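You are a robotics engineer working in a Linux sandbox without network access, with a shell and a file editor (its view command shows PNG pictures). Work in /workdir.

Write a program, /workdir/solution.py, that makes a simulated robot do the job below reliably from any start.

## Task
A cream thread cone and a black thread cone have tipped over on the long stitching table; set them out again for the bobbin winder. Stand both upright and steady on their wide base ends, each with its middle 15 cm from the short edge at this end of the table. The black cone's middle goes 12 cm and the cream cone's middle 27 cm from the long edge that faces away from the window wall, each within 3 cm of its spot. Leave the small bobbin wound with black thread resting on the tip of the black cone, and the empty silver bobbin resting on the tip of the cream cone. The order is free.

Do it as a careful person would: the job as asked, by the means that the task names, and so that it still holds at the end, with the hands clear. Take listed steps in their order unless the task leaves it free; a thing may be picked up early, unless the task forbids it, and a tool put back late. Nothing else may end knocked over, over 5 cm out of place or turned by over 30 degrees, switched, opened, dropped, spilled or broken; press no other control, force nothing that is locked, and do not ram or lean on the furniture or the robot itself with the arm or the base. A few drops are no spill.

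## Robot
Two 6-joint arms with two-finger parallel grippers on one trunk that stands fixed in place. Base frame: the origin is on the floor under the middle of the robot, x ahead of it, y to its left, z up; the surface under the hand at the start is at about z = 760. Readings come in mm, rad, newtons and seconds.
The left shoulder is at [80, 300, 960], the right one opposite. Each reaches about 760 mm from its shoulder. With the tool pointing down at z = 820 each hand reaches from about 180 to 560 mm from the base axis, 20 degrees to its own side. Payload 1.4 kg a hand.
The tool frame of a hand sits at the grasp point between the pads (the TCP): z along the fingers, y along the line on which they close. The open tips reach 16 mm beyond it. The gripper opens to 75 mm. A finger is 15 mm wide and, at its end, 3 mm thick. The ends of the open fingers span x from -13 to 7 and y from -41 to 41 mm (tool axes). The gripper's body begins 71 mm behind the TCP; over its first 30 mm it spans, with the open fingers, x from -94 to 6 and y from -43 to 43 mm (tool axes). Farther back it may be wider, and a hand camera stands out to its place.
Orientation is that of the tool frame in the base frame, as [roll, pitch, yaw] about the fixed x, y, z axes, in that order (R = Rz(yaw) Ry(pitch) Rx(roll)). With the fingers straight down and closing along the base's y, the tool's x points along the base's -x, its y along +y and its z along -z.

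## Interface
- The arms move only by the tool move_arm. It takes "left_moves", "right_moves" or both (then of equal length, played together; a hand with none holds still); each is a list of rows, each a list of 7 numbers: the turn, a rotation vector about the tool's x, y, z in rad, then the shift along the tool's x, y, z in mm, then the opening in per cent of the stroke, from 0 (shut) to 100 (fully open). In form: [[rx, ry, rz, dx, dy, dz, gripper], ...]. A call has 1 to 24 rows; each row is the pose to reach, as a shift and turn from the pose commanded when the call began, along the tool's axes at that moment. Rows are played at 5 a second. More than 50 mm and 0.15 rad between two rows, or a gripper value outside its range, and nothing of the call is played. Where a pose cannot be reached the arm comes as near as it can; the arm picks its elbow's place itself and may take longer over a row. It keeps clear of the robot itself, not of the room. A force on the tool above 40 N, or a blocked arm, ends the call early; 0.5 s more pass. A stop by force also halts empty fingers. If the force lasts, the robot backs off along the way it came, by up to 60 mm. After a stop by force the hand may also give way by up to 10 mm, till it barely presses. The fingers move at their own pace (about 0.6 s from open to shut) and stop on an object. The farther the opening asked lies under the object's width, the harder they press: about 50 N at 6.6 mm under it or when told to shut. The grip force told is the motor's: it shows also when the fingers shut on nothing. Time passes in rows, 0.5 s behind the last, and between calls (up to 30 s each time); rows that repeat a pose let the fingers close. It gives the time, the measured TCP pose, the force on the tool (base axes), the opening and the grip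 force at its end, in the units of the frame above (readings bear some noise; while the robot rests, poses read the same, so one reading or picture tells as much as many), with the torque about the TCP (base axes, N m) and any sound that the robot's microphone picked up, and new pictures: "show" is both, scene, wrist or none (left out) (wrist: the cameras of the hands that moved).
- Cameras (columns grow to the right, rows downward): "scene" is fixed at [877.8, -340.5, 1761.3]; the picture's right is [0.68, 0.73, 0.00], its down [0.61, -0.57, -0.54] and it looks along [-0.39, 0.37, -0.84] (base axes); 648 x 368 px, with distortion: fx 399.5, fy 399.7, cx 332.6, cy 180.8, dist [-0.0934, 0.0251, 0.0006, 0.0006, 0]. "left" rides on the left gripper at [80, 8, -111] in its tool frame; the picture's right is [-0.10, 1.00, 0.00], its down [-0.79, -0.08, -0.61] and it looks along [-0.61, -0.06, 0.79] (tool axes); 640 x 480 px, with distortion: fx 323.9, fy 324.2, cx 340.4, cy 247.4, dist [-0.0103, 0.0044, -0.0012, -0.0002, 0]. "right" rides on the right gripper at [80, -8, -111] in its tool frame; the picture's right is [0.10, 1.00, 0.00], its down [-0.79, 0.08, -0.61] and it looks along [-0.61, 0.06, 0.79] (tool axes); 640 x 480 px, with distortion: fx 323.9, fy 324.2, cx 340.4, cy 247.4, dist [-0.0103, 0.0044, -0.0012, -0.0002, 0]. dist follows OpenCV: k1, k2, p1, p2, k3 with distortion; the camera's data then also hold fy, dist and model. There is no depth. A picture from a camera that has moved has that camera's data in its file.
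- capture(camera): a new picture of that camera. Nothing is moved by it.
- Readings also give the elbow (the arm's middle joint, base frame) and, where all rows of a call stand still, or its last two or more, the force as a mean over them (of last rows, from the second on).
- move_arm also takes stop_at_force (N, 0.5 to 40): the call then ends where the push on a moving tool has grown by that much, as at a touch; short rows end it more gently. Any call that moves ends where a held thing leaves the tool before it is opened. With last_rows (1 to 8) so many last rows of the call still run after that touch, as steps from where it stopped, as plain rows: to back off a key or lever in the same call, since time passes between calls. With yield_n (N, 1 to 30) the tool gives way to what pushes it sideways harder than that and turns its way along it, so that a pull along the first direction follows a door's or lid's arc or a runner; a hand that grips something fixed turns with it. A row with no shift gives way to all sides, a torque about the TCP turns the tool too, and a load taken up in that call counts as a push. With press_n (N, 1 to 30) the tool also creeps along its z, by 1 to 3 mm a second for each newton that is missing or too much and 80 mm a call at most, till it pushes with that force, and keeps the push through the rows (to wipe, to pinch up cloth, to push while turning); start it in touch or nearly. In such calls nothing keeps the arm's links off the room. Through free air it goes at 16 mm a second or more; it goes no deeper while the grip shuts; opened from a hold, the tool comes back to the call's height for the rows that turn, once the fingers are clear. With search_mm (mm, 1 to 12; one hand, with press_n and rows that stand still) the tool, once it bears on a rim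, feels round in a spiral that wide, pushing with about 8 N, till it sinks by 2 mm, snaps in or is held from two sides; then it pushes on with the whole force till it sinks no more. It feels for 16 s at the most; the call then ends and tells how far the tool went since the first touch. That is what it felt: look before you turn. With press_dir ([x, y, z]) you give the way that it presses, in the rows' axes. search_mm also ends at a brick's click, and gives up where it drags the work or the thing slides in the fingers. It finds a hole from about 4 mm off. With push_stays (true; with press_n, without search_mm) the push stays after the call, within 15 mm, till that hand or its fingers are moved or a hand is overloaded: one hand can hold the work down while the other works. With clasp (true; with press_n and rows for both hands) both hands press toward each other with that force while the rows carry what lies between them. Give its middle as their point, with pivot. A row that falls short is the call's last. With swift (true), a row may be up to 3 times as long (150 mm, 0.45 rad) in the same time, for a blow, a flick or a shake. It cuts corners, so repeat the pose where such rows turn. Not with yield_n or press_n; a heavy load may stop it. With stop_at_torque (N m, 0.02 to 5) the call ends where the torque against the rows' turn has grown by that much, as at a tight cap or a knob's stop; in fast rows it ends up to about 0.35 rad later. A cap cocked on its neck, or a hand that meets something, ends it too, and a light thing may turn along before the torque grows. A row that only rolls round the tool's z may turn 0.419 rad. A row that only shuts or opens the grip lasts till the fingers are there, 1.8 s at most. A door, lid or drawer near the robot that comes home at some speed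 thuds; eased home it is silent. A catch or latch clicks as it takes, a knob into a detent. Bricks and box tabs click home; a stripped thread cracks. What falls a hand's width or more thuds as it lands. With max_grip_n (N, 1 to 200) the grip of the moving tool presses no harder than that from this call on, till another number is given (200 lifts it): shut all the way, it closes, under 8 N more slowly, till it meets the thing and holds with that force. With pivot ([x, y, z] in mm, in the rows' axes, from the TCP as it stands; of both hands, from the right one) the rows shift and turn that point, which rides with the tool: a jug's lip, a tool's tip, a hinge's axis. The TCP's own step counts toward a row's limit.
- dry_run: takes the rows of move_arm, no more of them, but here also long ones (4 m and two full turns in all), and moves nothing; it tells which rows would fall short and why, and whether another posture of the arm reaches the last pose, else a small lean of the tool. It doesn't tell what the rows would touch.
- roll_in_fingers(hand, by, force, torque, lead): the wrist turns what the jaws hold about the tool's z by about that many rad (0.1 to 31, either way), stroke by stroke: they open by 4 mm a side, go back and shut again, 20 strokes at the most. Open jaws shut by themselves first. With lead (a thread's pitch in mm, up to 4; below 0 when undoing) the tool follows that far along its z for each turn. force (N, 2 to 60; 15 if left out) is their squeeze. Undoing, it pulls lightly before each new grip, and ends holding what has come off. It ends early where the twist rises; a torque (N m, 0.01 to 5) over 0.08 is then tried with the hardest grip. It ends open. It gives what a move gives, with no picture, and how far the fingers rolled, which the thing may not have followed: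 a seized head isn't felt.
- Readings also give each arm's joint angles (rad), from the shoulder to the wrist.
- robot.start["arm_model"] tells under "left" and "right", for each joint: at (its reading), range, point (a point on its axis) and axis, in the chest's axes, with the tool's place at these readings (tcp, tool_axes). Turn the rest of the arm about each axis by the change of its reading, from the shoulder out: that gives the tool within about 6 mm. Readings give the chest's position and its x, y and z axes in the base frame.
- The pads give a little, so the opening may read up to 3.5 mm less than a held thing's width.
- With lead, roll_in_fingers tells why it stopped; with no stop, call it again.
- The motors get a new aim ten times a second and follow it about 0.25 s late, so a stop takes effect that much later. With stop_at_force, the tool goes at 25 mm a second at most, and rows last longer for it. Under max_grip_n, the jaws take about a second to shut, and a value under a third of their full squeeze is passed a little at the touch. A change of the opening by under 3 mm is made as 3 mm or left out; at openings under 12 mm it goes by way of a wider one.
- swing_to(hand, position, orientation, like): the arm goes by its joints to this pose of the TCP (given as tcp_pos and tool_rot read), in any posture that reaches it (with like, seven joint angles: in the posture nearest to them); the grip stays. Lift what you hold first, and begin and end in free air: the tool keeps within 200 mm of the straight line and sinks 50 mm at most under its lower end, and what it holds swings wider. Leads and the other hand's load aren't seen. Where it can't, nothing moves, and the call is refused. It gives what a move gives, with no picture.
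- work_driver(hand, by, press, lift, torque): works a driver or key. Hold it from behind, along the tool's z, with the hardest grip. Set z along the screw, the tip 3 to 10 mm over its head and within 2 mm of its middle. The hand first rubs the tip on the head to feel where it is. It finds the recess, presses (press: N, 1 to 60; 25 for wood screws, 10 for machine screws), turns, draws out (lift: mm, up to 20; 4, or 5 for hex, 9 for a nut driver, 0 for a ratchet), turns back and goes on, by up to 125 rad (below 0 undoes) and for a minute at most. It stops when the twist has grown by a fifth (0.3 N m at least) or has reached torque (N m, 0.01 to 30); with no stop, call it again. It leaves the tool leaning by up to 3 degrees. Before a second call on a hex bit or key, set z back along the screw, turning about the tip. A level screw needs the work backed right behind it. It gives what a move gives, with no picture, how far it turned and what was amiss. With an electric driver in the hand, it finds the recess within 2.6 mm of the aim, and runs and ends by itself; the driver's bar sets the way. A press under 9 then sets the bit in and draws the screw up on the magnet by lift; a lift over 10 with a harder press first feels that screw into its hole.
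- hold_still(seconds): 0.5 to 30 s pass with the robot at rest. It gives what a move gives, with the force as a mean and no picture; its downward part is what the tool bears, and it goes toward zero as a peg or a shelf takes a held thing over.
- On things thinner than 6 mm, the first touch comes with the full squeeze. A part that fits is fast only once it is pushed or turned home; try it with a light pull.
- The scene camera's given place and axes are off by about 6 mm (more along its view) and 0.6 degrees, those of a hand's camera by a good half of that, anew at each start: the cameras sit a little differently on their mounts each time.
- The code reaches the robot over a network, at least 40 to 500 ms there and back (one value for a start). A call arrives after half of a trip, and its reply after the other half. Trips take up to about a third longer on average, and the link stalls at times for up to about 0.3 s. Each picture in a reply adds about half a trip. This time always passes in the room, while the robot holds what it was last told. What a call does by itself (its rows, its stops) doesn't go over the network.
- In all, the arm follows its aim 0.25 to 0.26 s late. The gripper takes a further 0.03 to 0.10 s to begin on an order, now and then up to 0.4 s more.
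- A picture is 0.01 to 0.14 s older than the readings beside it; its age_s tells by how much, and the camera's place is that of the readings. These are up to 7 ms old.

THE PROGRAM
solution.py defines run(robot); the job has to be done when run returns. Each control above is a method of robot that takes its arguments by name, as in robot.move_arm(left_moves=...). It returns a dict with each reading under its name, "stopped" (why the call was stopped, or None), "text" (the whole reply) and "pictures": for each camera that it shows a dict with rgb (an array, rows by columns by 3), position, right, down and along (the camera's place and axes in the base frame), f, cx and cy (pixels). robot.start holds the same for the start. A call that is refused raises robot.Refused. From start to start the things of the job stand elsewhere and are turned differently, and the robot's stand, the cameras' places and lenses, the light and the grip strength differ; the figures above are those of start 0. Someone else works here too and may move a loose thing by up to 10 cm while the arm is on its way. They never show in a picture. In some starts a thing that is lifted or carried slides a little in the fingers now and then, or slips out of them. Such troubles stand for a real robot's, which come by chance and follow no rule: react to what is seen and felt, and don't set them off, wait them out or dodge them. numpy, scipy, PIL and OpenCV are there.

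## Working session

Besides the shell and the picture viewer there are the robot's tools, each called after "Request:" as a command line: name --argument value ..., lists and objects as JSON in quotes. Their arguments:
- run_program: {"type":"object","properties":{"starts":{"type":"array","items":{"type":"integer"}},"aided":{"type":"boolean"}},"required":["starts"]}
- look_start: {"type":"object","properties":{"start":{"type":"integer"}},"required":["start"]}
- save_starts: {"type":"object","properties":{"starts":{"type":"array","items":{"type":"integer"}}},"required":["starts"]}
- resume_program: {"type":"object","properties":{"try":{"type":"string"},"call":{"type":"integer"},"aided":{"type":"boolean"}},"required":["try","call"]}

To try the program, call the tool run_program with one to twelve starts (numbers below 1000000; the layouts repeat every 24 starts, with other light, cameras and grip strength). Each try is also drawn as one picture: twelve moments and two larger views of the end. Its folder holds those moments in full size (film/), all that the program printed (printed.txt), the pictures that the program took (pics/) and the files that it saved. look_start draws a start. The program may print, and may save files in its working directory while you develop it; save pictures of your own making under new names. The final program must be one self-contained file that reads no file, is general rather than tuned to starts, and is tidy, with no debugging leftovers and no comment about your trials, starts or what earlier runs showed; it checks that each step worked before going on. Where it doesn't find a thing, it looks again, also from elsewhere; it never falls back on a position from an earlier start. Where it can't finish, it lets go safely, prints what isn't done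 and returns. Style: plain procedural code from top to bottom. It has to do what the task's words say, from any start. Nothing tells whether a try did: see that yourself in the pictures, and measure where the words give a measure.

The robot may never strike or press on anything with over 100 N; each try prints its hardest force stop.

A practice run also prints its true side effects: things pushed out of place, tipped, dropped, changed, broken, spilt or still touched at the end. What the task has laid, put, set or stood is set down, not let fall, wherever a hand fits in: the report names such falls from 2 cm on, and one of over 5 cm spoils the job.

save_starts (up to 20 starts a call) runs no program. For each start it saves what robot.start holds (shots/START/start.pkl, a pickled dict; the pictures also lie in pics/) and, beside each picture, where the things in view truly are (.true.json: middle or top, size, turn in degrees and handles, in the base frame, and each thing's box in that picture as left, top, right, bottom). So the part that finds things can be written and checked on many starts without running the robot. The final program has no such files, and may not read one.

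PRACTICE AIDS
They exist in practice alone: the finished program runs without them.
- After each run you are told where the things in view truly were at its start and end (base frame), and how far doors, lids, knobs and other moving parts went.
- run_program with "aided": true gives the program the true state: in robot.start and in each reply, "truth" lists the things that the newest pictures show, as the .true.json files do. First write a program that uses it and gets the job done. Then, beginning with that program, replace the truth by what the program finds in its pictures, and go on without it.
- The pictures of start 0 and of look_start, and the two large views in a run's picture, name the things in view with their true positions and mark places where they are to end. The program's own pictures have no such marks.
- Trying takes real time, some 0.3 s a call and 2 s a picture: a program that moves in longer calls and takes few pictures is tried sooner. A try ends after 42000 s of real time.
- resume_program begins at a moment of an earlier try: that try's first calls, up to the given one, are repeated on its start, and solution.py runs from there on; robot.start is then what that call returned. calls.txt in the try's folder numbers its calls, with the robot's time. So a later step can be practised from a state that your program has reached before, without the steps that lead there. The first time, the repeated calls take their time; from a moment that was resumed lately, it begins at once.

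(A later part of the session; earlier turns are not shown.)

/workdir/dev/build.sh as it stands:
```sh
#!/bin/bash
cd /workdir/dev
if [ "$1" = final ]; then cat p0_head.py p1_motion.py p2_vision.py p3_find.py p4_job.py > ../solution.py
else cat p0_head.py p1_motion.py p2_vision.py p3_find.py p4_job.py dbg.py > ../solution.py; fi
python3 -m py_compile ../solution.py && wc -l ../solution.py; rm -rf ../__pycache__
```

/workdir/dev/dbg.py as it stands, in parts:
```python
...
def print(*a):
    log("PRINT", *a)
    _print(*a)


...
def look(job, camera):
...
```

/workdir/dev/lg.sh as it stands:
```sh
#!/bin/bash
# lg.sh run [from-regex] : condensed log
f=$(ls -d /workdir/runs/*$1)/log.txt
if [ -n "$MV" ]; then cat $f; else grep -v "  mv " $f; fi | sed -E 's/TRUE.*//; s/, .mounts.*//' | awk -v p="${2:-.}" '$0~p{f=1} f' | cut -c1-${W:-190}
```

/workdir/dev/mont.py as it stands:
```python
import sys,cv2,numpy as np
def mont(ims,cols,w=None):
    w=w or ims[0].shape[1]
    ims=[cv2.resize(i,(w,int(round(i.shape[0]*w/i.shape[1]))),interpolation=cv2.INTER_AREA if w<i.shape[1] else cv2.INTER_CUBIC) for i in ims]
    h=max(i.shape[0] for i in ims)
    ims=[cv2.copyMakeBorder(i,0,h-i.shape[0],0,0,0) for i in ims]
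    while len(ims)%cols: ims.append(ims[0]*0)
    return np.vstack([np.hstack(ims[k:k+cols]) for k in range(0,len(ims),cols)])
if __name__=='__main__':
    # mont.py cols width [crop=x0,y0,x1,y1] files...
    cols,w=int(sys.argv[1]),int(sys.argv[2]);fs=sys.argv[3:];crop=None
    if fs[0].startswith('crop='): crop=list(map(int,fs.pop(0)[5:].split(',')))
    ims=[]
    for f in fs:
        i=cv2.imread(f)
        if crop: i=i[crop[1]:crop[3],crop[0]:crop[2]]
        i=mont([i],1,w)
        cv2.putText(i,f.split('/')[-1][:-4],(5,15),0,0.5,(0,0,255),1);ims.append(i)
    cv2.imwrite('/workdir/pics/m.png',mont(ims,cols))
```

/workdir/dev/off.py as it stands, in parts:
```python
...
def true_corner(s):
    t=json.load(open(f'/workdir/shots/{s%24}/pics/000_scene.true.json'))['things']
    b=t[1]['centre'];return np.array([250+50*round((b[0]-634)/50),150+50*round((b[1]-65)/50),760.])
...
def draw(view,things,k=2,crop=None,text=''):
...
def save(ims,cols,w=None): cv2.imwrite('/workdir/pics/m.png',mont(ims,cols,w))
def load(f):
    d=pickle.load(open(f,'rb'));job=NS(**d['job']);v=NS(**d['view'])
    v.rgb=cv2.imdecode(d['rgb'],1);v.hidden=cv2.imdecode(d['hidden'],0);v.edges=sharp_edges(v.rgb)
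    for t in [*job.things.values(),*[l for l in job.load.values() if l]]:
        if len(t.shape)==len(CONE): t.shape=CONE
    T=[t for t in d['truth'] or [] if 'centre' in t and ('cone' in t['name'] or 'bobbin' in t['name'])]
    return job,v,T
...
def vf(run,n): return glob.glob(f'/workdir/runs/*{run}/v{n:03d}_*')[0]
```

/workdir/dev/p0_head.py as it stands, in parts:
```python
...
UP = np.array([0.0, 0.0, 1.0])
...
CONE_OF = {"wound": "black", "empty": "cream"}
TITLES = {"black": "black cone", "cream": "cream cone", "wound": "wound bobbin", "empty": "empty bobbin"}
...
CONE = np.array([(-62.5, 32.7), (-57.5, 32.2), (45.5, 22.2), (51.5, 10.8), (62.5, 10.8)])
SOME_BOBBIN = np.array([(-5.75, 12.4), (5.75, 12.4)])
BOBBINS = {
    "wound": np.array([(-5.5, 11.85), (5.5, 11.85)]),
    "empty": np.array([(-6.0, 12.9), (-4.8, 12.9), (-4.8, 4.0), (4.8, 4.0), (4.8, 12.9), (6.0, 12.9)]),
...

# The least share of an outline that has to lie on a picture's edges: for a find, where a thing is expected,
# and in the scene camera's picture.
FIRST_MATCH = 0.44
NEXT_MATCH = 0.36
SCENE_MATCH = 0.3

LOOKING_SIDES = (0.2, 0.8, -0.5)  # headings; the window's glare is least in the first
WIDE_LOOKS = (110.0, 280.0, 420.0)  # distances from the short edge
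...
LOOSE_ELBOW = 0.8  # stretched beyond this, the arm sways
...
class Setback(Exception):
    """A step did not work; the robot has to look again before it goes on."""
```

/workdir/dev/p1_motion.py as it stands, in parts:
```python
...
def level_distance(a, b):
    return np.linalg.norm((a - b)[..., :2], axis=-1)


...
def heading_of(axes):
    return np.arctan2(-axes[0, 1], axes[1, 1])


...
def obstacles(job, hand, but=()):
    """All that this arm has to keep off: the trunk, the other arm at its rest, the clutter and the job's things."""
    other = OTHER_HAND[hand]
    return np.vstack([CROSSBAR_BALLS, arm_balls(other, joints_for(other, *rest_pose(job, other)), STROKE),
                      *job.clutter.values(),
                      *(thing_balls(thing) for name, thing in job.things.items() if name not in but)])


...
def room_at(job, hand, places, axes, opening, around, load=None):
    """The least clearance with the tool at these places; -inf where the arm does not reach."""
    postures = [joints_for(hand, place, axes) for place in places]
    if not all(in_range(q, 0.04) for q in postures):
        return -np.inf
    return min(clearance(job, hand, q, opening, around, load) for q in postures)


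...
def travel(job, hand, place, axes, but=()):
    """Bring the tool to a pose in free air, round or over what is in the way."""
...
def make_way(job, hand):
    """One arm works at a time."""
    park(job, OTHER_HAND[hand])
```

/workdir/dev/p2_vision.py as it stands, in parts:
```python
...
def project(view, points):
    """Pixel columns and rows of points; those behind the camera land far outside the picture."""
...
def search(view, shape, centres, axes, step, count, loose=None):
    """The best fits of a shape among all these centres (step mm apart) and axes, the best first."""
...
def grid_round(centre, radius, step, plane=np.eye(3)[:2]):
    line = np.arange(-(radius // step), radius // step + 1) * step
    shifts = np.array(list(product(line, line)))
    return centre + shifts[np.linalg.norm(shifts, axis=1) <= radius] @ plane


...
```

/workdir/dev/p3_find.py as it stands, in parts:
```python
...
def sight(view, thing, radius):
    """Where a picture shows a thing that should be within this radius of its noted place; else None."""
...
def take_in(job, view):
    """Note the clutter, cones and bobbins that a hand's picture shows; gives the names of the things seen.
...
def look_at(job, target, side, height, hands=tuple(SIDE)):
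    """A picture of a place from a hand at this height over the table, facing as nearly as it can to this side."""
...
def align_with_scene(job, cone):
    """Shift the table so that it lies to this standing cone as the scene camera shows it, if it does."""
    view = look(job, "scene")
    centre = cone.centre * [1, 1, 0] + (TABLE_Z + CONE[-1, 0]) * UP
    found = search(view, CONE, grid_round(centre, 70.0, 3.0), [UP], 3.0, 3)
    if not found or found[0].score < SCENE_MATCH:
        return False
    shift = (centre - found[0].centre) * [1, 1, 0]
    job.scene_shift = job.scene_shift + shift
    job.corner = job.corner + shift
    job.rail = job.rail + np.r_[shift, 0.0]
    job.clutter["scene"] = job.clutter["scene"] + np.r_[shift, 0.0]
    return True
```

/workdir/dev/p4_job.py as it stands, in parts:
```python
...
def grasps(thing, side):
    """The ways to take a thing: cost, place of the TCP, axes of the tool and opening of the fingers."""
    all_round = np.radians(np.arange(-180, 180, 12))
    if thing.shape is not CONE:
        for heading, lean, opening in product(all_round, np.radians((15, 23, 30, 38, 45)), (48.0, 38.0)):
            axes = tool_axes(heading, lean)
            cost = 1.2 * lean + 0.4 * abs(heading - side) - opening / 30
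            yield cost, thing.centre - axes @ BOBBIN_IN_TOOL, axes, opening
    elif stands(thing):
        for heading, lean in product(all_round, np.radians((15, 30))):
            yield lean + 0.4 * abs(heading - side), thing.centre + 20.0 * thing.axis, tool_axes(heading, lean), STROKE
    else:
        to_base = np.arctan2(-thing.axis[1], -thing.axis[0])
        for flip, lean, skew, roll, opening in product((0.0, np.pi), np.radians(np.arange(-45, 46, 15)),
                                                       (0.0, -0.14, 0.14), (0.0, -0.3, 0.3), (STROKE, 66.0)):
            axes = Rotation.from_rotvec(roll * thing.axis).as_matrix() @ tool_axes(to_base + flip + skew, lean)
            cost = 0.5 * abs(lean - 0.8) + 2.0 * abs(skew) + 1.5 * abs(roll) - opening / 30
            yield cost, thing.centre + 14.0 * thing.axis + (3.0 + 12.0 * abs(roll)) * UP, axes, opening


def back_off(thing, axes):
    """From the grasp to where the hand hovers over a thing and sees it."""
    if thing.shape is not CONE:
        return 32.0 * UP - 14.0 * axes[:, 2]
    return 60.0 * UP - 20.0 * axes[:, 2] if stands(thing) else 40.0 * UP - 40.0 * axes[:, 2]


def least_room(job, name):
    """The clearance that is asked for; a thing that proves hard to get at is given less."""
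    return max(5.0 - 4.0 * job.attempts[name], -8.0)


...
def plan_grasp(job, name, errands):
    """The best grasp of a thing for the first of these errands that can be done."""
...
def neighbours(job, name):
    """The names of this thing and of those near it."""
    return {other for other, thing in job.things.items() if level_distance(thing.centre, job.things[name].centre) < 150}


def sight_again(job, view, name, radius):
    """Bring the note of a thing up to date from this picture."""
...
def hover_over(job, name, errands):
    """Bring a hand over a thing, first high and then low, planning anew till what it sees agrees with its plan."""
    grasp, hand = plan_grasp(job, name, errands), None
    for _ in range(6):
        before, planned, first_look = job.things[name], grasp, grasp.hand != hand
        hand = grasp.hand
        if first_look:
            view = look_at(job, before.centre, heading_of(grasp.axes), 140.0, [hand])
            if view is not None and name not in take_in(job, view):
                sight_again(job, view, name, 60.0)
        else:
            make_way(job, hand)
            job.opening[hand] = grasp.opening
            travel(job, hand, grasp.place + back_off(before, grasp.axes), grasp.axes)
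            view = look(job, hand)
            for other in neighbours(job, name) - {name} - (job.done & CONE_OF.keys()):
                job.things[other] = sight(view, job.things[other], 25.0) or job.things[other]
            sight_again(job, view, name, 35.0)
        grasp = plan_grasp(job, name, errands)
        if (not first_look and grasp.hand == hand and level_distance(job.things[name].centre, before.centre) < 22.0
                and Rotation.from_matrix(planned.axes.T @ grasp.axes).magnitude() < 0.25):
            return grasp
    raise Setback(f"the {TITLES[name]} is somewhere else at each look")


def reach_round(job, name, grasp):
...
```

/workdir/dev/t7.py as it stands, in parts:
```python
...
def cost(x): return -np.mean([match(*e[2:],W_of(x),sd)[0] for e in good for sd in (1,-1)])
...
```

View /workdir/runs/016_start98/film.png

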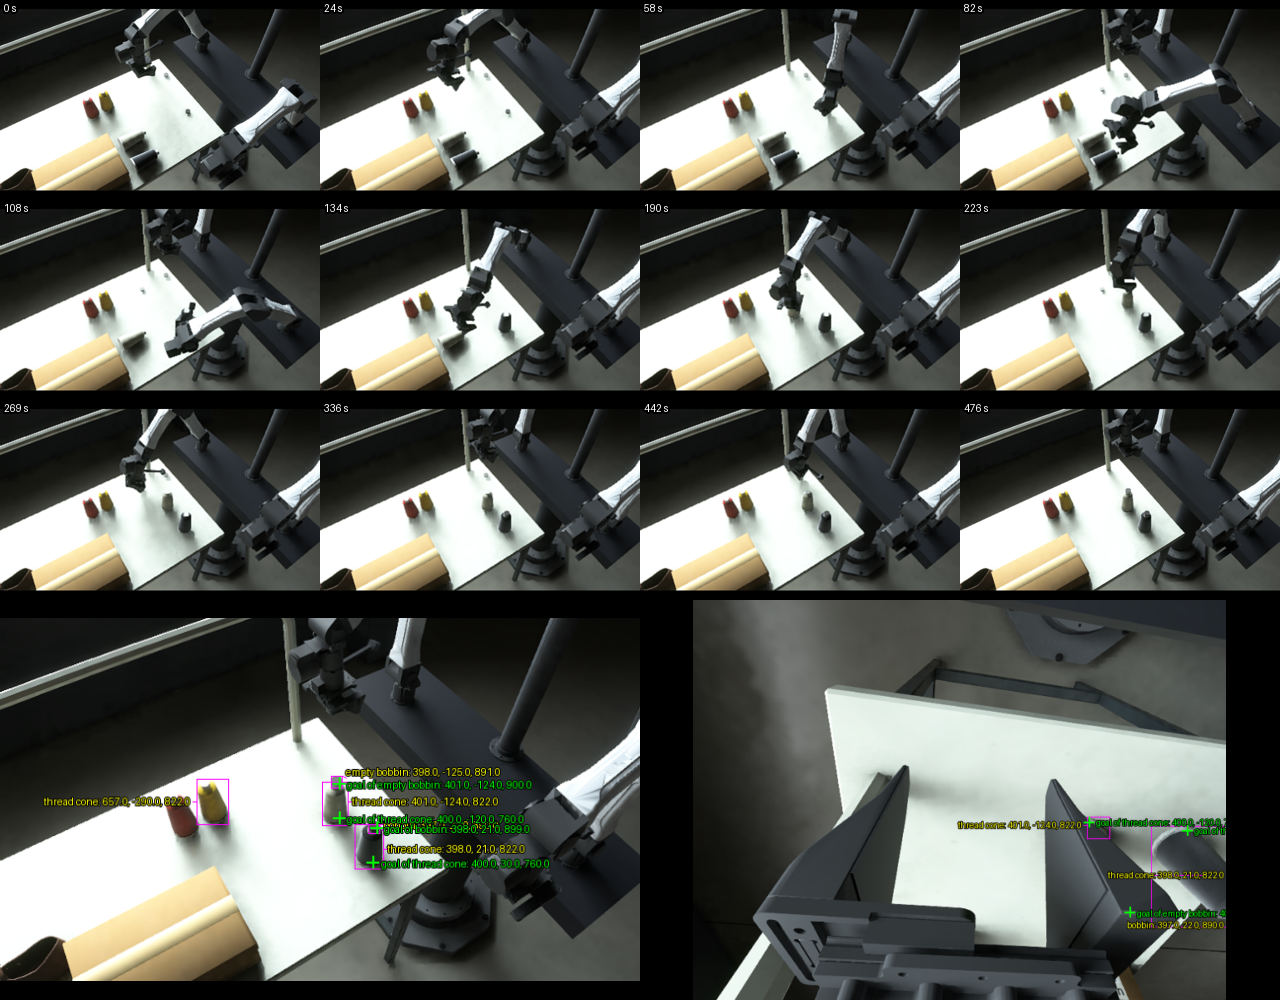

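```bash
cd /workdir/dev; ./lg.sh 016_start105 | grep -v -E "touch_down|sight -> None \[0.0" | cut -c1-170 | head -190; python3 - <<'E'
import json
S=set()
for s in range(24):
    for t in json.load(open(f'/workdir/shots/{s}/pics/000_scene.true.json'))['things']:
        if 'size' in t and ('bobbin' in t['name'] or 'cone' in t['name']): S.add((t['name'],tuple(t['size'])))
print(S)
E
```

```text
[6|22]   LOOK 0 scene find_table [] 
[6|23] table_in -> (([239.9, 146.2, 760. ]), (-0.26461360817145546))
[11|39]   LOOK 1 right survey [2] 
[11|42] cones_in -> 
[11|43] bobbins_in -> (0.61 [587.1  39.1 773.2] ax [ -4  -1 100])
[11|43] take_in -> (['wound'], 'clutter', 0
[19|66]   LOOK 2 right survey [3] 
[19|68] cones_in -> 
[19|69] bobbins_in -> (0.74 [563.8  11.9 766.6] ax [ -2   0 100]) (0.72 [717.1 -54.9 789.9] ax [ -3  -1 100])
[19|69] take_in -> (['wound', 'empty'], 'clutter', 2
[25|92]   LOOK 3 right survey [2] 
[25|94] cones_in -> (0.70 [638.4  -4.3 812.7] ax [-94 -28 -18])cream (0.49 [659.7  84.8 801.6] ax [-98  -7 -17])black
[25|94] bobbins_in -> (0.73 [563.1   7.7 763.3] ax [ -5   2 100]) (0.77 [711.3 -64.1 792.7] ax [ -4   0 100])
[25|94] take_in -> (['cream', 'black', 'wound', 'empty'], 'clutter', 2
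[25|94] attend_to === black
[25|94] pick_up === black ['spot']
[25|94] plan_grasp -> black ['spot'] left cost -2.59 [645.9  83.8 802.1] head 4 lean 45 op 66.0 room 8
[38|139]   LOOK 4 left hover_over [12] 
[38|141] cones_in -> (0.69 [626.5  66.5 788.6] ax [-100   -3   -6])black (0.49 [617.9  -9.  787.7] ax [-97 -25  -7])cream
[38|142] bobbins_in -> (0.53 [677.7 -74.5 768.8] ax [ -1   1 100])
[38|142] take_in -> (['black', 'cream', 'empty'], 'clutter', 6
[38|142] plan_grasp -> black ['spot'] left cost -2.54 [612.5  66.1 790.8] head 2 lean 45 op 66.0 room 5
[44|162]   LOOK 5 left hover_over [2] 
[44|163] sight -> (0.54 [617.8  -8.9 788.4] ax [-96 -26  -7]) moved [-0.2  0.1  0.7]
[44|163] sight -> None [(0.04), (0.06), (0.07)]
[44|163] sight -> (0.63 [628.   65.9 787.8] ax [-100   -4   -6]) moved [ 1.6 -0.7 -0.8]
[44|163] plan_grasp -> black ['spot'] left cost -1.83 [614.1  65.4 793.5] head -7 lean 50 op 66.0 room 5
[48|175]   LOOK 6 left hover_over [6] 
[48|175] sight -> None [(0.34), (0.34), (0.17)]
[48|175] sight -> None [(0.17), (0.05), (0.06)]
[48|175] sight -> None [(0.06), (0.1), (0.06)]
[48|176] sight -> (0.65 [629.   69.4 787. ] ax [-100   -3   -6]) moved [ 1.   3.5 -0.8]
[48|176] plan_grasp -> black ['spot'] left cost -2.62 [615.   68.9 789.1] head 2 lean 45 op 66.0 room 6
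[52|190]   LOOK 7 left hover_over [10] 
[52|190] sight -> (0.48 [617.6  -9.2 788.4] ax [-96 -25  -7]) moved [-0.1 -0.3 -0. ]
[52|190] sight -> None [(0.05), (0.05), (0.06)]
[52|190] sight -> (0.64 [627.8  65.9 787.9] ax [-100   -4   -7]) moved [-1.2 -3.6  0.9]
[52|190] plan_grasp -> black ['spot'] left cost -1.86 [613.9  65.3 793.6] head -7 lean 50 op 66.0 room 6
[56|203]   LOOK 8 left hover_over [8] 
[56|204] sight -> None [(0.34), (0.35), (0.2)]
[56|204] sight -> None [(0.06), (0.06), (0.06)]
[56|204] sight -> None [(0.07), (0.07), (0.06)]
[56|204] sight -> (0.67 [628.9  69.5 786.7] ax [-100   -4   -6]) moved [ 1.1  3.7 -1.1]
[56|204] plan_grasp -> black ['spot'] left cost -2.64 [615.   69.  788.9] head 2 lean 45 op 66.0 room 6
[60|219]   LOOK 9 left hover_over [3] 
[60|219] sight -> (0.49 [617.7  -9.3 788.2] ax [-96 -25  -7]) moved [ 0.1 -0.  -0.2]
[60|219] sight -> None [(0.04), (0.07), (0.06)]
[60|219] sight -> (0.63 [627.8  65.8 787.8] ax [-100   -4   -7]) moved [-1.1 -3.8  1. ]
[60|219] plan_grasp -> black ['spot'] left cost -1.86 [613.9  65.3 793.5] head -8 lean 50 op 66.0 room 6
[60|219] PRINT Setback: the black cone is somewhere else at each look.
[60|219] recover === 
[65|231] attend_to === cream
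[65|231] pick_up === cream ['spot']
[65|231] plan_grasp -> cream ['spot'] right cost -3.05 [604.2 -12.8 790.2] head 15 lean 45 op 75.0 room 10
[76|269]   LOOK 10 right hover_over [2] 
[76|271] cones_in -> (0.48 [646.7  95.6 808.3] ax [-98  -4 -17])black
[76|271] bobbins_in -> (0.72 [550.2  17.7 768.7] ax [ -7  -1 100]) (0.75 [694.9 -48.9 794.7] ax [ -6  -2 100])
[76|271] take_in -> (['black', 'wound', 'empty'], 'clutter', 1
[76|271] sight -> (0.67 [627.9  15.4 812.1] ax [-95 -26 -18]) moved [10.3 24.7 23.9]
[76|272] plan_grasp -> cream ['spot'] right cost -3.36 [614.7  11.7 812.6] head 16 lean 45 op 75.0 room 15
[83|291]   LOOK 11 right hover_over [12] 
[83|291] sight -> (0.56 [634.8  89.6 816.9] ax [-98  -4 -20]) moved [-11.9  -6.    8.6]
[83|292] sight -> (0.65 [681.3 -51.2 799.2] ax [ -9  -4 100]) moved [-13.6  -2.4   4.5]
[83|292] sight -> (0.63 [620.9  13.8 813.3] ax [-95 -25 -19]) moved [-7.  -1.6  1.2]
[83|292] plan_grasp -> cream ['spot'] right cost -3.36 [607.7  10.3 813.6] head 15 lean 45 op 75.0 room 10
[86|304]   LOOK 12 right reach_round [2] 
[86|304] sight -> (0.63 [618.5  11.7 810.1] ax [-95 -25 -20]) moved [-2.4 -2.2 -3.2]
[90|314]   LOOK 13 right reach_round [3] 
[90|314] sight -> (0.58 [616.2   9.2 808. ] ax [-95 -25 -20]) moved [-2.3 -2.4 -2.1]
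[90|314] reach_round -> (0.00 [-5.2 -1.8 10.4] ax [ 84   1 -55])
[96|338]   LOOK 14 right check_load [3] 
[96|338] check_load -> ('(0.00 [-5.5  0.2 10.6] ax [ 84   1 -55])', [(0.65)])
[105|372]   LOOK 15 right check_load [2] 
[105|372] check_load -> ('(0.00 [-5.8  0.  12. ] ax [ 83   0 -55])', [(0.74)])
[105|372] carry -> spot [ 390.8 -129.9  832.9] head -66 lean 57
[111|398]   LOOK 16 scene align_with_scene [] 
[111|398] align_with_scene -> (False, 'shift', ([0., 0., 0.]), 'corner', ([239.9, 146.2, 760. ]), {'cream': ([0., 0.])})
[111|398] let_go === right
[118|415] check_cone === cream right
[118|419]   LOOK 17 right check_cone [11] 
[118|419] sight -> (0.73 [ 390.3 -122.9  814.9] ax [-12   0  99]) moved [ 1.5  0.7 -0.4]
[118|419] check_spot === cream 17.0
[126|442]   LOOK 18 scene align_with_scene [] 
[126|442] align_with_scene -> (False, 'shift', ([0., 0., 0.]), 'corner', ([239.9, 146.2, 760. ]), {'cream': ([1.6, 1.6])})
[126|442] attend_to === black
[126|442] pick_up === black ['spot', 'aside']
[126|442] plan_grasp -> black ['spot', 'aside'] left cost -3.45 [621.1  89.  817.1] head 2 lean 45 op 75.0 room 41
[132|460]   LOOK 19 left hover_over [7] 
[132|462] cones_in -> (0.67 [627.6  67.6 788.9] ax [-100   -4   -7])black
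[132|462] bobbins_in -> (0.57 [676.5 -73.6 769.4] ax [ -1   3 100])
[132|462] take_in -> (['black', 'empty'], 'clutter', 7
[132|462] plan_grasp -> black ['spot', 'aside'] left cost -3.66 [613.7  67.  791. ] head 2 lean 45 op 75.0 room 29
[138|479]   LOOK 20 left hover_over [2] 
[138|479] sight -> None [(0.01)]
[138|479] sight -> (0.55 [675.4 -73.2 770.1] ax [ -1   3 100]) moved [-1.1  0.4  0.8]
[138|479] sight -> (0.67 [628.1  67.1 788.8] ax [-100   -5   -7]) moved [ 0.5 -0.4 -0.1]
[138|479] plan_grasp -> black ['spot', 'aside'] left cost -3.72 [614.2  66.5 790.8] head 3 lean 45 op 75.0 room 29
[141|492]   LOOK 21 left reach_round [5] 
[141|492] sight -> (0.64 [630.   69.5 788.5] ax [-100   -5   -7]) moved [ 1.9  2.4 -0.3]
[144|503]   LOOK 22 left reach_round [2] 
[144|503] sight -> (0.65 [630.9  69.9 788.2] ax [-100   -5   -8]) moved [ 0.9  0.4 -0.4]
[144|503] reach_round -> (0.00 [-8.9  1.  12.8] ax [ 76   0 -65])
[151|530]   LOOK 23 left check_load [2] 
[151|530] check_load -> ('(0.00 [-8.2  0.2 13.2] ax [ 76   0 -65])', [(0.83)])
[159|568]   LOOK 24 left check_load [6] 
[159|568] check_load -> ('(0.00 [-8.4  0.9 14.4] ax [ 76   0 -65])', [(0.84)])
[159|568] carry -> spot [392.4  29.1 837.4] head 51 lean 49
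[165|591]   LOOK 25 scene align_with_scene [] 
[165|591] align_with_scene -> (True, 'shift', ([14.8,  5.1,  0. ]), 'corner', ([254.7, 151.3, 760. ]), {'black': ([-15.9,  -3.7])})
[170|616]   LOOK 26 left check_load [6] 
[170|616] check_load -> ('(0.00 [-7.9  0.7 14.2] ax [ 76   0 -65])', [(0.85)])
[170|616] carry -> spot [407.5  34.9 838.3] head 60 lean 49
[176|634]   LOOK 27 scene align_with_scene [] 
[176|634] align_with_scene -> (True, 'shift', ([15.9,  4.6,  0. ]), 'corner', ([255.8, 150.8, 760. ]), {'black': ([-1. ,  2.1])})
[176|634] let_go === left
[182|649] check_cone === black left
[182|653]   LOOK 28 left check_cone [1] 
[182|653] sight -> (0.76 [401.6  31.7 826.6] ax [  5   0 100]) moved [-2.2 -1.5 -3.4]
[182|653] check_spot === black 17.0
[187|669]   LOOK 29 scene align_with_scene [] 
[187|669] align_with_scene -> (True, 'shift', ([9.7, 4.3, 0. ]), 'corner', ([249.6, 150.6, 760. ]), {'black': ([2.5, 1.8])})
[187|669] attend_to === wound
[187|669] pick_up === wound ['tip', 'aside']
[187|669] plan_grasp -> wound ['tip', 'aside'] right cost -1.76 [546.   15.9 778.7] head 24 lean 30 op 48.0 room 23
[193|689]   LOOK 30 right hover_over [2] 
[193|689] sight -> None [(0.1), (0.09), (0.08)]
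[193|690] bobbins_in -> (0.72 [550.5  21.2 774.3] ax [ -7  -2 100]) (0.66 [697.7 -46.7 797.1] ax [ -8  -2 100])
[193|690] take_in -> (['wound', 'empty'], 'clutter', 0
[193|690] plan_grasp -> wound ['tip', 'aside'] right cost -1.96 [546.8  18.5 784.4] head 36 lean 30 op 48.0 room 36
[198|706]   LOOK 31 right hover_over [2] 
[198|707] sight -> (0.81 [542.1  14.8 771.2] ax [-9 -4 99]) moved [-8.4 -6.4 -3.1]
[198|707] plan_grasp -> wound ['tip', 'aside'] right cost -2.09 [537.8  12.9 781.3] head 24 lean 30 op 48.0 room 24
[202|720]   LOOK 32 right reach_round [2] 
[202|721] sight -> (0.71 [538.6  16.3 774.4] ax [-11  -5  99]) moved [-3.5  1.5  3.2]
[206|737]   LOOK 33 right reach_round [2] 
[206|737] sight -> (0.64 [537.6  15.7 771.7] ax [-12  -5  99]) moved [-1.  -0.7 -2.7]
[214|762]   LOOK 34 right reach_round [2] 
[214|762] sight -> (0.64 [537.7  14.4 773.7] ax [-11  -4  99]) moved [ 9.7  3.8 -4.3]
[214|762] reach_round -> (0.00 [ 0.1 -0.8 12.8] ax [-40   1 -92])
[220|776] name_by_feel -> ('wound', 22.6, 'wound')
[222|790]   LOOK 35 right check_load [2] 
[222|790] check_load -> ('(0.00 [-2.   0.4 16.6] ax [-39   0 -92])', [(0.66)])
[227|811]   LOOK 36 right check_load [3] 
[227|812] check_load -> ('(0.00 [-2.4  0.7 17.9] ax [-32   1 -95])', [(0.67)])
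[227|812] carry -> tip [396.4  31.1 909.2] head -0 lean 23
[227|817]   LOOK 37 right check_load [3] 
[227|817] check_load -> ('(0.00 [-2.7  0.7 18.2] ax [-32   1 -95])', [(0.67)])
[227|818] sight -> (0.67 [404.7  63.  838. ] ax [-9 -7 99]) moved [ 3.2 31.3 11.4]
[227|818] place_over_tip -> (False, ([ -7.8,  26.4, -23.5]))
[232|832]   LOOK 38 right check_load [3] 
[232|832] check_load -> ('(0.00 [-2.7  0.5 17.8] ax [-32   0 -95])', [(0.66)])
[232|833] sight -> (0.60 [402.3  64.9 836.4] ax [-10  -8  99]) moved [-2.5  1.9 -1.6]
[232|833] place_over_tip -> (False, ([ -2. ,   1.7, -13.5]))
[238|858]   LOOK 39 right check_load [4] 
[238|858] check_load -> ('(0.00 [-3.7  0.4 19.7] ax [-31  -2 -95])', [(0.62)])
[238|858] sight -> (0.58 [401.7  62.8 836.7] ax [-13  -8  99]) moved [-0.6 -2.1  0.4]
[238|858] place_over_tip -> (True, ([ 8.6, -0.6, -0. ]))
[245|886]   LOOK 40 right check_load [4] 
[245|886] check_load -> ('(0.00 [-4.   0.6 19.6] ax [-28  -1 -96])', [(0.63)])
[245|887] sight -> (0.60 [402.7  62.  836.5] ax [-13  -7  99]) moved [ 1.  -0.8 -0.3]
[245|887] place_over_tip -> (True, ([ 0.1, -1.7, -0. ]))
[245|887] let_go === right
[251|903] check_bobbin === wound right
[251|906]   LOOK 41 right check_bobbin [3] 
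[251|906] sight -> (0.51 [405.8  65.  837. ] ax [-12  -7  99]) moved [3.1 3.1 0.6]
[251|906] bobbin_on_tip -> (0.66 [399.8  61.8 901.7] ax [-11  -8  99]) off [ 2.3  1.9 -2.9]
[251|906] attend_to === empty
[251|906] pick_up === empty ['tip', 'aside']
[251|907] PRINT Setback: there is no room to take the empty bobbin.
[251|907] recover === 
[251|907] attend_to === empty
[251|907] hunt === empty
[257|921]   LOOK 42 right hunt [2] 
[257|922] bobbins_in -> (0.74 [696.  -59.2 801. ] ax [ -8  -2 100])
[257|922] take_in -> (['empty'], 'clutter', 2
[257|922] pick_up === empty ['tip', 'aside']
[257|922] PRINT Setback: there is no room to take the empty bobbin.
[257|922] recover === 
[257|922] attend_to === empty
[257|922] hunt === empty
[260|933]   LOOK 43 right hunt [2] 
[260|933] bobbins_in -> (0.71 [696.  -60.2 801.1] ax [ -8  -1 100])
[260|933] take_in -> (['empty'], 'clutter', 1
[260|933] pick_up === empty ['tip', 'aside']
[260|933] PRINT Setback: there is no room to take the empty bobbin.
[260|933] recover === 
[260|933] attend_to === empty
[260|933] hunt === empty
[264|945]   LOOK 44 right hunt [3] 
[264|945] bobbins_in -> (0.72 [696.  -59.6 800.7] ax [ -8  -2 100])
{('thread cone', (66.0, 66.0, 125.0)), ('empty bobbin', (26.0, 25.0, 12.0)), ('bobbin', (24.0, 24.0, 11.0))}
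```

```bash
cd /workdir/dev; export OMP_NUM_THREADS=1 OPENBLAS_NUM_THREADS=1
cat > t40.py <<'E'
from off import *
ims=[]
for a in sys.argv[1:]:
    run,n=a.split(':');job,v,T=load(vf(run,int(n)));s=int(run.split('start')[1])
    off=job.corner-true_corner(s)
    for t in T:
        c=np.array(t['centre'])
        if 'cone' in t['name'] and t['tilt']==0 and c[0]<true_corner(s)[0]+260:
            f=search(v,CONE,grid_round(c+off*[1,1,0],70.,3.),[UP],3.,3)
            print(a,c,[(round(x.score,2),(x.centre-c-off)[:2]) for x in f])
            px=project(v,c+off)
            ims.append(draw(v,[],5,(*px,70,70),a));ims.append(draw(v,f[:1],5,(*px,70,70),a))
save(ims,4)
E
python3 t40.py 016_start105:18 016_start105:29 016_start98:34 016_start98:88
```

```text
016_start105:18 [ 397. -127.  822.] [(np.float64(0.28), array([-0.2, -1.5])), (np.float64(0.21), array([-4.7, 30.3])), (np.float64(0.2), array([ 1.8, 19.3]))]
016_start105:29 [ 397. -127.  822.] [(np.float64(0.29), array([ 0.2, -1.2])), (np.float64(0.22), array([-4.9, 30.8])), (np.float64(0.2), array([ 1.4, 19.6]))]
016_start105:29 [405.  30. 822.] [(np.float64(0.54), array([-3.4,  1.2])), (np.float64(0.54), array([-3.1,  1.2])), (np.float64(0.54), array([-3.8,  1.3]))]
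016_start98:34 [ 391. -141.  822.] [(np.float64(0.48), array([-1.1,  1.3])), (np.float64(0.25), array([10.5, 19.7])), (np.float64(0.16), array([20.2, 34.4]))]
016_start98:34 [398.  21. 822.] [(np.float64(0.55), array([-1.7,  3.2])), (np.float64(0.22), array([12.3, 19.7])), (np.float64(0.21), array([-12.8, -13. ]))]
016_start98:88 [ 401. -124.  822.] [(np.float64(0.44), array([-0.3,  2.2])), (np.float64(0.44), array([-0.2,  2.4])), (np.float64(0.42), array([-5.6, -6.8]))]
016_start98:88 [398.  21. 822.] [(np.float64(0.48), array([-3.3,  1.5])), (np.float64(0.22), array([11.8, 19.3])), (np.float64(0.2), array([13. , 20.6]))]
```

View /workdir/pics/m.png

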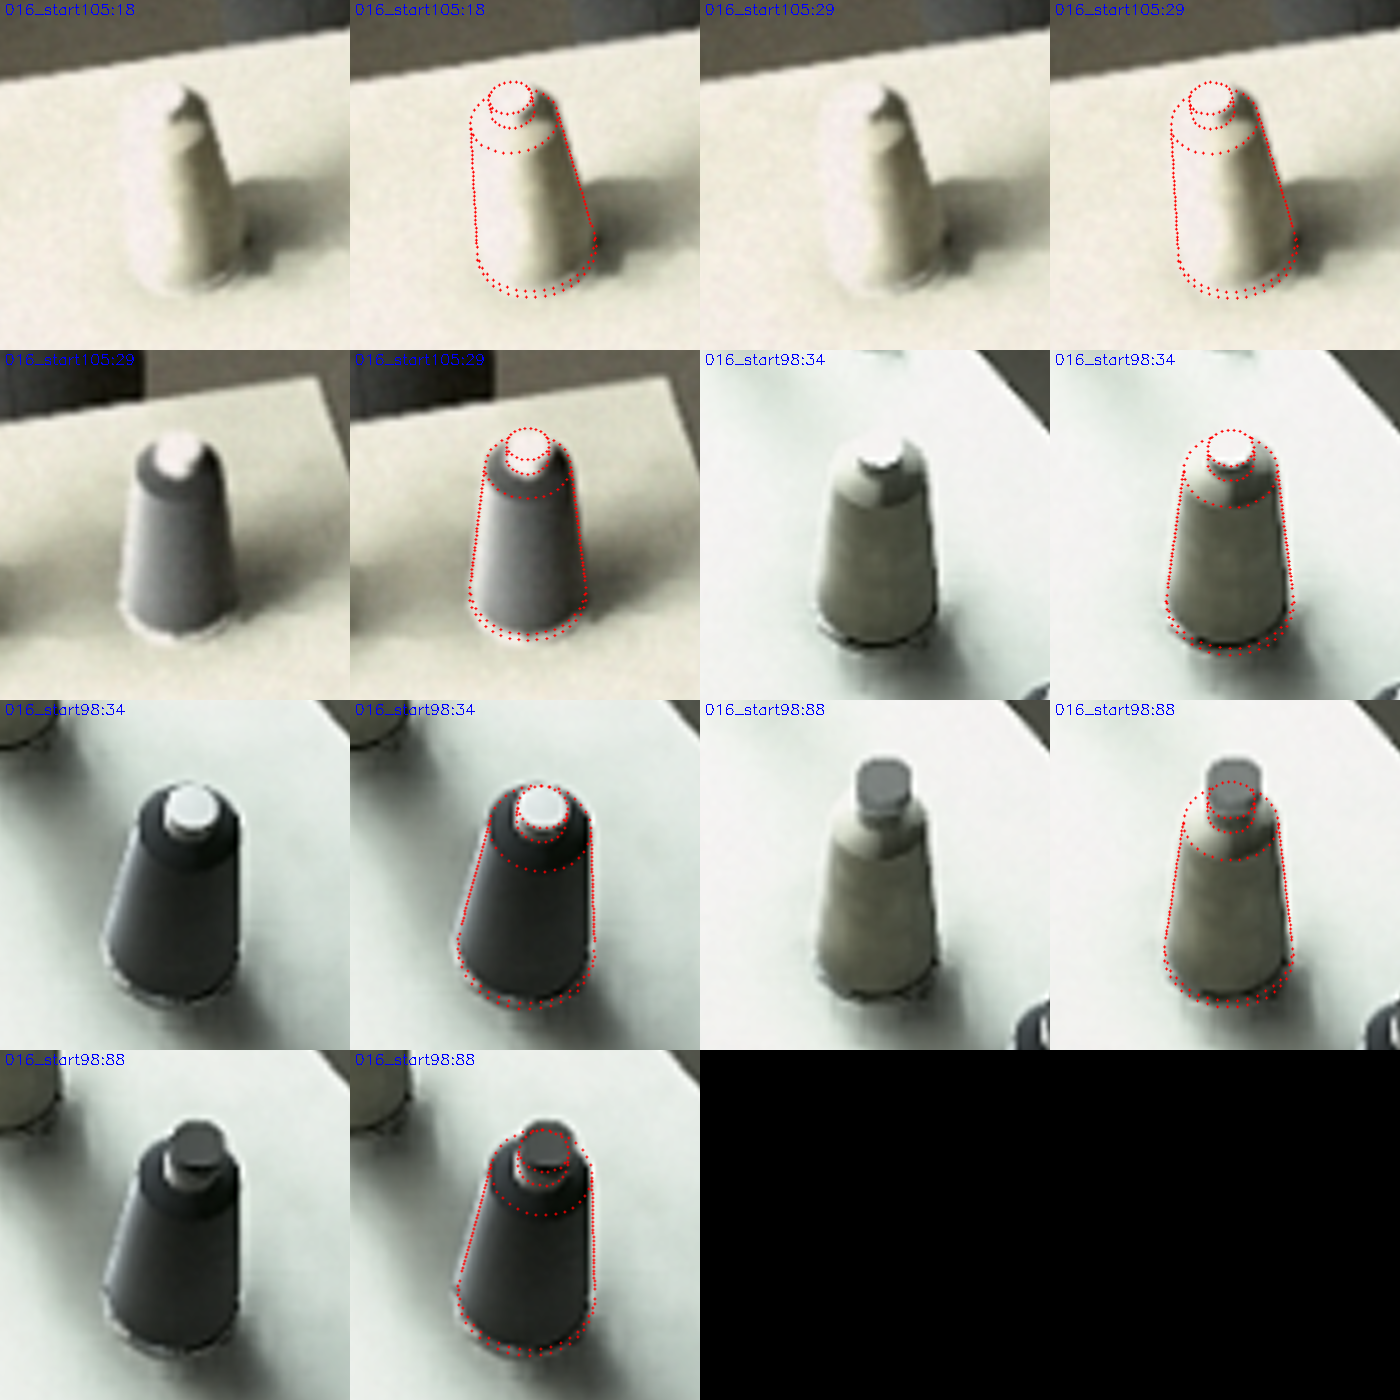

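```bash
cd /workdir/dev; cat > ed.py <<'E'
def sub(f,a,b):
    f='/workdir/dev/'+f
    s=open(f).read();assert s.count(a)==1,(f,a,s.count(a));open(f,'w').write(s.replace(a,b))
E
python3 - <<'E'
from ed import sub
sub('p0_head.py','np.array([(-5.75, 12.4), (5.75, 12.4)])','np.array([(-5.75, 12.1), (5.75, 12.1)])')
sub('p0_head.py','np.array([(-5.5, 11.85), (5.5, 11.85)])','np.array([(-5.5, 11.5), (5.5, 11.5)])')
sub('p0_head.py','''# The least share of an outline that has to lie on a picture's edges: for a find, where a thing is expected,
# and in the scene camera's picture.
FIRST_MATCH = 0.44
NEXT_MATCH = 0.36
SCENE_MATCH = 0.3
''','''# The least share of an outline that has to lie on a picture's edges: for a find, where a thing is expected,
# and for a cone in the scene camera's picture, in a hand or standing free.
FIRST_MATCH = 0.44
NEXT_MATCH = 0.36
HELD_MATCH = 0.3
FREE_MATCH = 0.2
''')
sub('p3_find.py','''[UP], 3.0, 3)
    if not found or found[0].score < SCENE_MATCH:''','''[UP], 3.0, 5)
    if not found or found[0].score < (HELD_MATCH if job.held else FREE_MATCH):''')
sub('p4_job.py','np.radians((15, 23, 30, 38, 45))','np.radians((15, 23, 30, 38, 45, 52, 58))')
sub('p4_job.py','''    """Bring a hand over a thing, first high and then low, planning anew till what it sees agrees with its plan."""
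    grasp, hand = plan_grasp(job, name, errands), None
    for _ in range(6):
        before, planned, first_look = job.things[name], grasp, grasp.hand != hand
        hand = grasp.hand
        if first_look:
            view = look_at(job, before.centre, heading_of(grasp.axes), 140.0, [hand])
            if view is not None and name not in take_in(job, view):
                sight_again(job, view, name, 60.0)
        else:
            make_way(job, hand)
            job.opening[hand] = grasp.opening
            travel(job, hand, grasp.place + back_off(before, grasp.axes), grasp.axes)
            view = look(job, hand)
            for other in neighbours(job, name) - {name} - (job.done & CONE_OF.keys()):
                job.things[other] = sight(view, job.things[other], 25.0) or job.things[other]
            sight_again(job, view, name, 35.0)
        grasp = plan_grasp(job, name, errands)
        if (not first_look and grasp.hand == hand and level_distance(job.things[name].centre, before.centre) < 22.0
                and Rotation.from_matrix(planned.axes.T @ grasp.axes).magnitude() < 0.25):
            return grasp
    raise Setback(f"the {TITLES[name]} is somewhere else at each look")
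''','''    """Bring a hand over a thing, first high and then low, planning anew till what it sees agrees with its plan."""
    hand = None
    for count in range(6):
        grasp, before = plan_grasp(job, name, errands), job.things[name]
        if grasp.hand != hand:
            hand = grasp.hand
            view = look_at(job, before.centre, heading_of(grasp.axes), 140.0, [hand])
            if view is not None and name not in take_in(job, view):
                sight_again(job, view, name, 60.0)
            continue
        make_way(job, hand)
        job.opening[hand] = grasp.opening
        travel(job, hand, grasp.place + back_off(before, grasp.axes), grasp.axes)
        view = look(job, hand)
        for other in neighbours(job, name) - {name} - (job.done & CONE_OF.keys()):
            job.things[other] = sight(view, job.things[other], 25.0) or job.things[other]
        thing = sight_again(job, view, name, 35.0)
        grasp.place = grasp.place + thing.centre - before.centre
        room = room_at(job, hand, [grasp.place], grasp.axes, grasp.opening, obstacles(job, hand, [name]))
        if (level_distance(thing.centre, before.centre) < 22.0 and room > least_room(job, name) - count
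                and (thing.shape is not CONE or thing.axis @ before.axis > np.cos(0.12))):
            return grasp
    raise Setback(f"the {TITLES[name]} is somewhere else at each look")
''')
E
./build.sh
```

```text
1567 ../solution.py
```

Request:
run_program --starts '[129,106,100,107]' --aided true

```text
start 129: the program ran to its end; ended at 334 s after 217 calls; force stops 0; side effects: none; picture: runs/017_start129/film.png
truly, at the start (base frame, mm): thread cone middle [621.0, -9.0, 786.0], turned 124.0 degrees; thread cone middle [634.0, 67.0, 786.0], turned -90.0 degrees; empty bobbin middle [682.0, -76.0, 766.0], turned -52.0 degrees; bobbin middle [531.0, -12.0, 765.0], turned -51.0 degrees
truly, at the end (base frame, mm): thread cone middle [404.0, -123.0, 822.0], turned -54.0 degrees; thread cone middle [409.0, 25.0, 822.0], turned -24.0 degrees; empty bobbin middle [405.0, -123.0, 891.0], turned -129.0 degrees; bobbin middle [407.0, 25.0, 890.0], turned -83.0 degrees
Setback: the cream cone is not where it was.

start 106: the program ran to its end; ended at 304 s after 188 calls; force stops 0; side effects: none; picture: runs/017_start106/film.png
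truly, at the start (base frame, mm): thread cone middle [683.0, 0.0, 787.0], turned -90.0 degrees; thread cone middle [684.0, 115.0, 787.0], turned -90.0 degrees; empty bobbin middle [623.0, -82.0, 766.0], turned -25.0 degrees; bobbin middle [514.0, 167.0, 765.0], turned 100.0 degrees
truly, at the end (base frame, mm): thread cone middle [451.0, -74.0, 822.0], turned -109.0 degrees; thread cone middle [454.0, 80.0, 822.0], turned -10.0 degrees; empty bobbin middle [454.0, -71.0, 891.0], turned -49.0 degrees; bobbin middle [455.0, 79.0, 890.0], turned 83.0 degrees
Setback: there is no room to take the cream cone.

start 100: the program ran to its end; ended at 508 s after 361 calls; force stops 0; side effects: none; picture: runs/017_start100/film.png
truly, at the start (base frame, mm): thread cone middle [633.0, -50.0, 787.0], turned -90.0 degrees; thread cone middle [634.0, 65.0, 787.0], turned -90.0 degrees; empty bobbin middle [629.0, -115.0, 766.0], turned -167.0 degrees; bobbin middle [607.0, 28.0, 765.0], turned -9.0 degrees
truly, at the end (base frame, mm): thread cone middle [406.0, -128.0, 822.0], turned -135.0 degrees; thread cone middle [405.0, 34.0, 822.0], turned -40.0 degrees; empty bobbin middle [414.0, -124.0, 891.0], turned 176.0 degrees; bobbin middle [405.0, 36.0, 890.0], turned -61.0 degrees
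Setback: the empty bobbin does not rest on the tip.
Setback: the empty bobbin is nowhere to be seen.
Not done: the empty bobbin is not in its place.

start 107: the program ran to its end; ended at 540 s after 363 calls; force stops 0; side effects: none; picture: runs/017_start107/film.png
truly, at the start (base frame, mm): thread cone middle [633.0, -100.0, 787.0], turned -90.0 degrees; thread cone middle [634.0, 15.0, 787.0], turned -90.0 degrees; empty bobbin middle [478.0, -255.0, 766.0], turned 98.0 degrees; bobbin middle [273.0, 70.0, 765.0], turned -109.0 degrees; thread cone middle [742.0, -340.0, 822.0], turned 29.0 degrees; thread cone middle [822.0, -340.0, 822.0], turned 12.0 degrees
truly, at the end (base frame, mm): thread cone middle [400.0, -171.0, 822.0], turned 152.0 degrees; thread cone middle [460.0, -319.0, 822.0], turned -7.0 degrees; empty bobbin middle [403.0, -169.0, 891.0], turned 57.0 degrees; bobbin middle [463.0, -312.0, 890.0], turned 177.0 degrees
Setback: the left arm stopped: stopped in row 8 (left hand): the held thing left the tool; the commanded pose is now the measured one.
Setback: the cream cone stands 19 mm off its spot.
Setback: the left arm stopped: stopped in row 8 (left hand): the held thing left the tool; the commanded pose is now the measured one.
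Setback: the black cone stands 24 mm off its spot.
Setback: the black cone is not where it was.
Setback: the black cone is not where it was.
Setback: the black cone is not where it was.
Not done: the black cone is not in its place.
```

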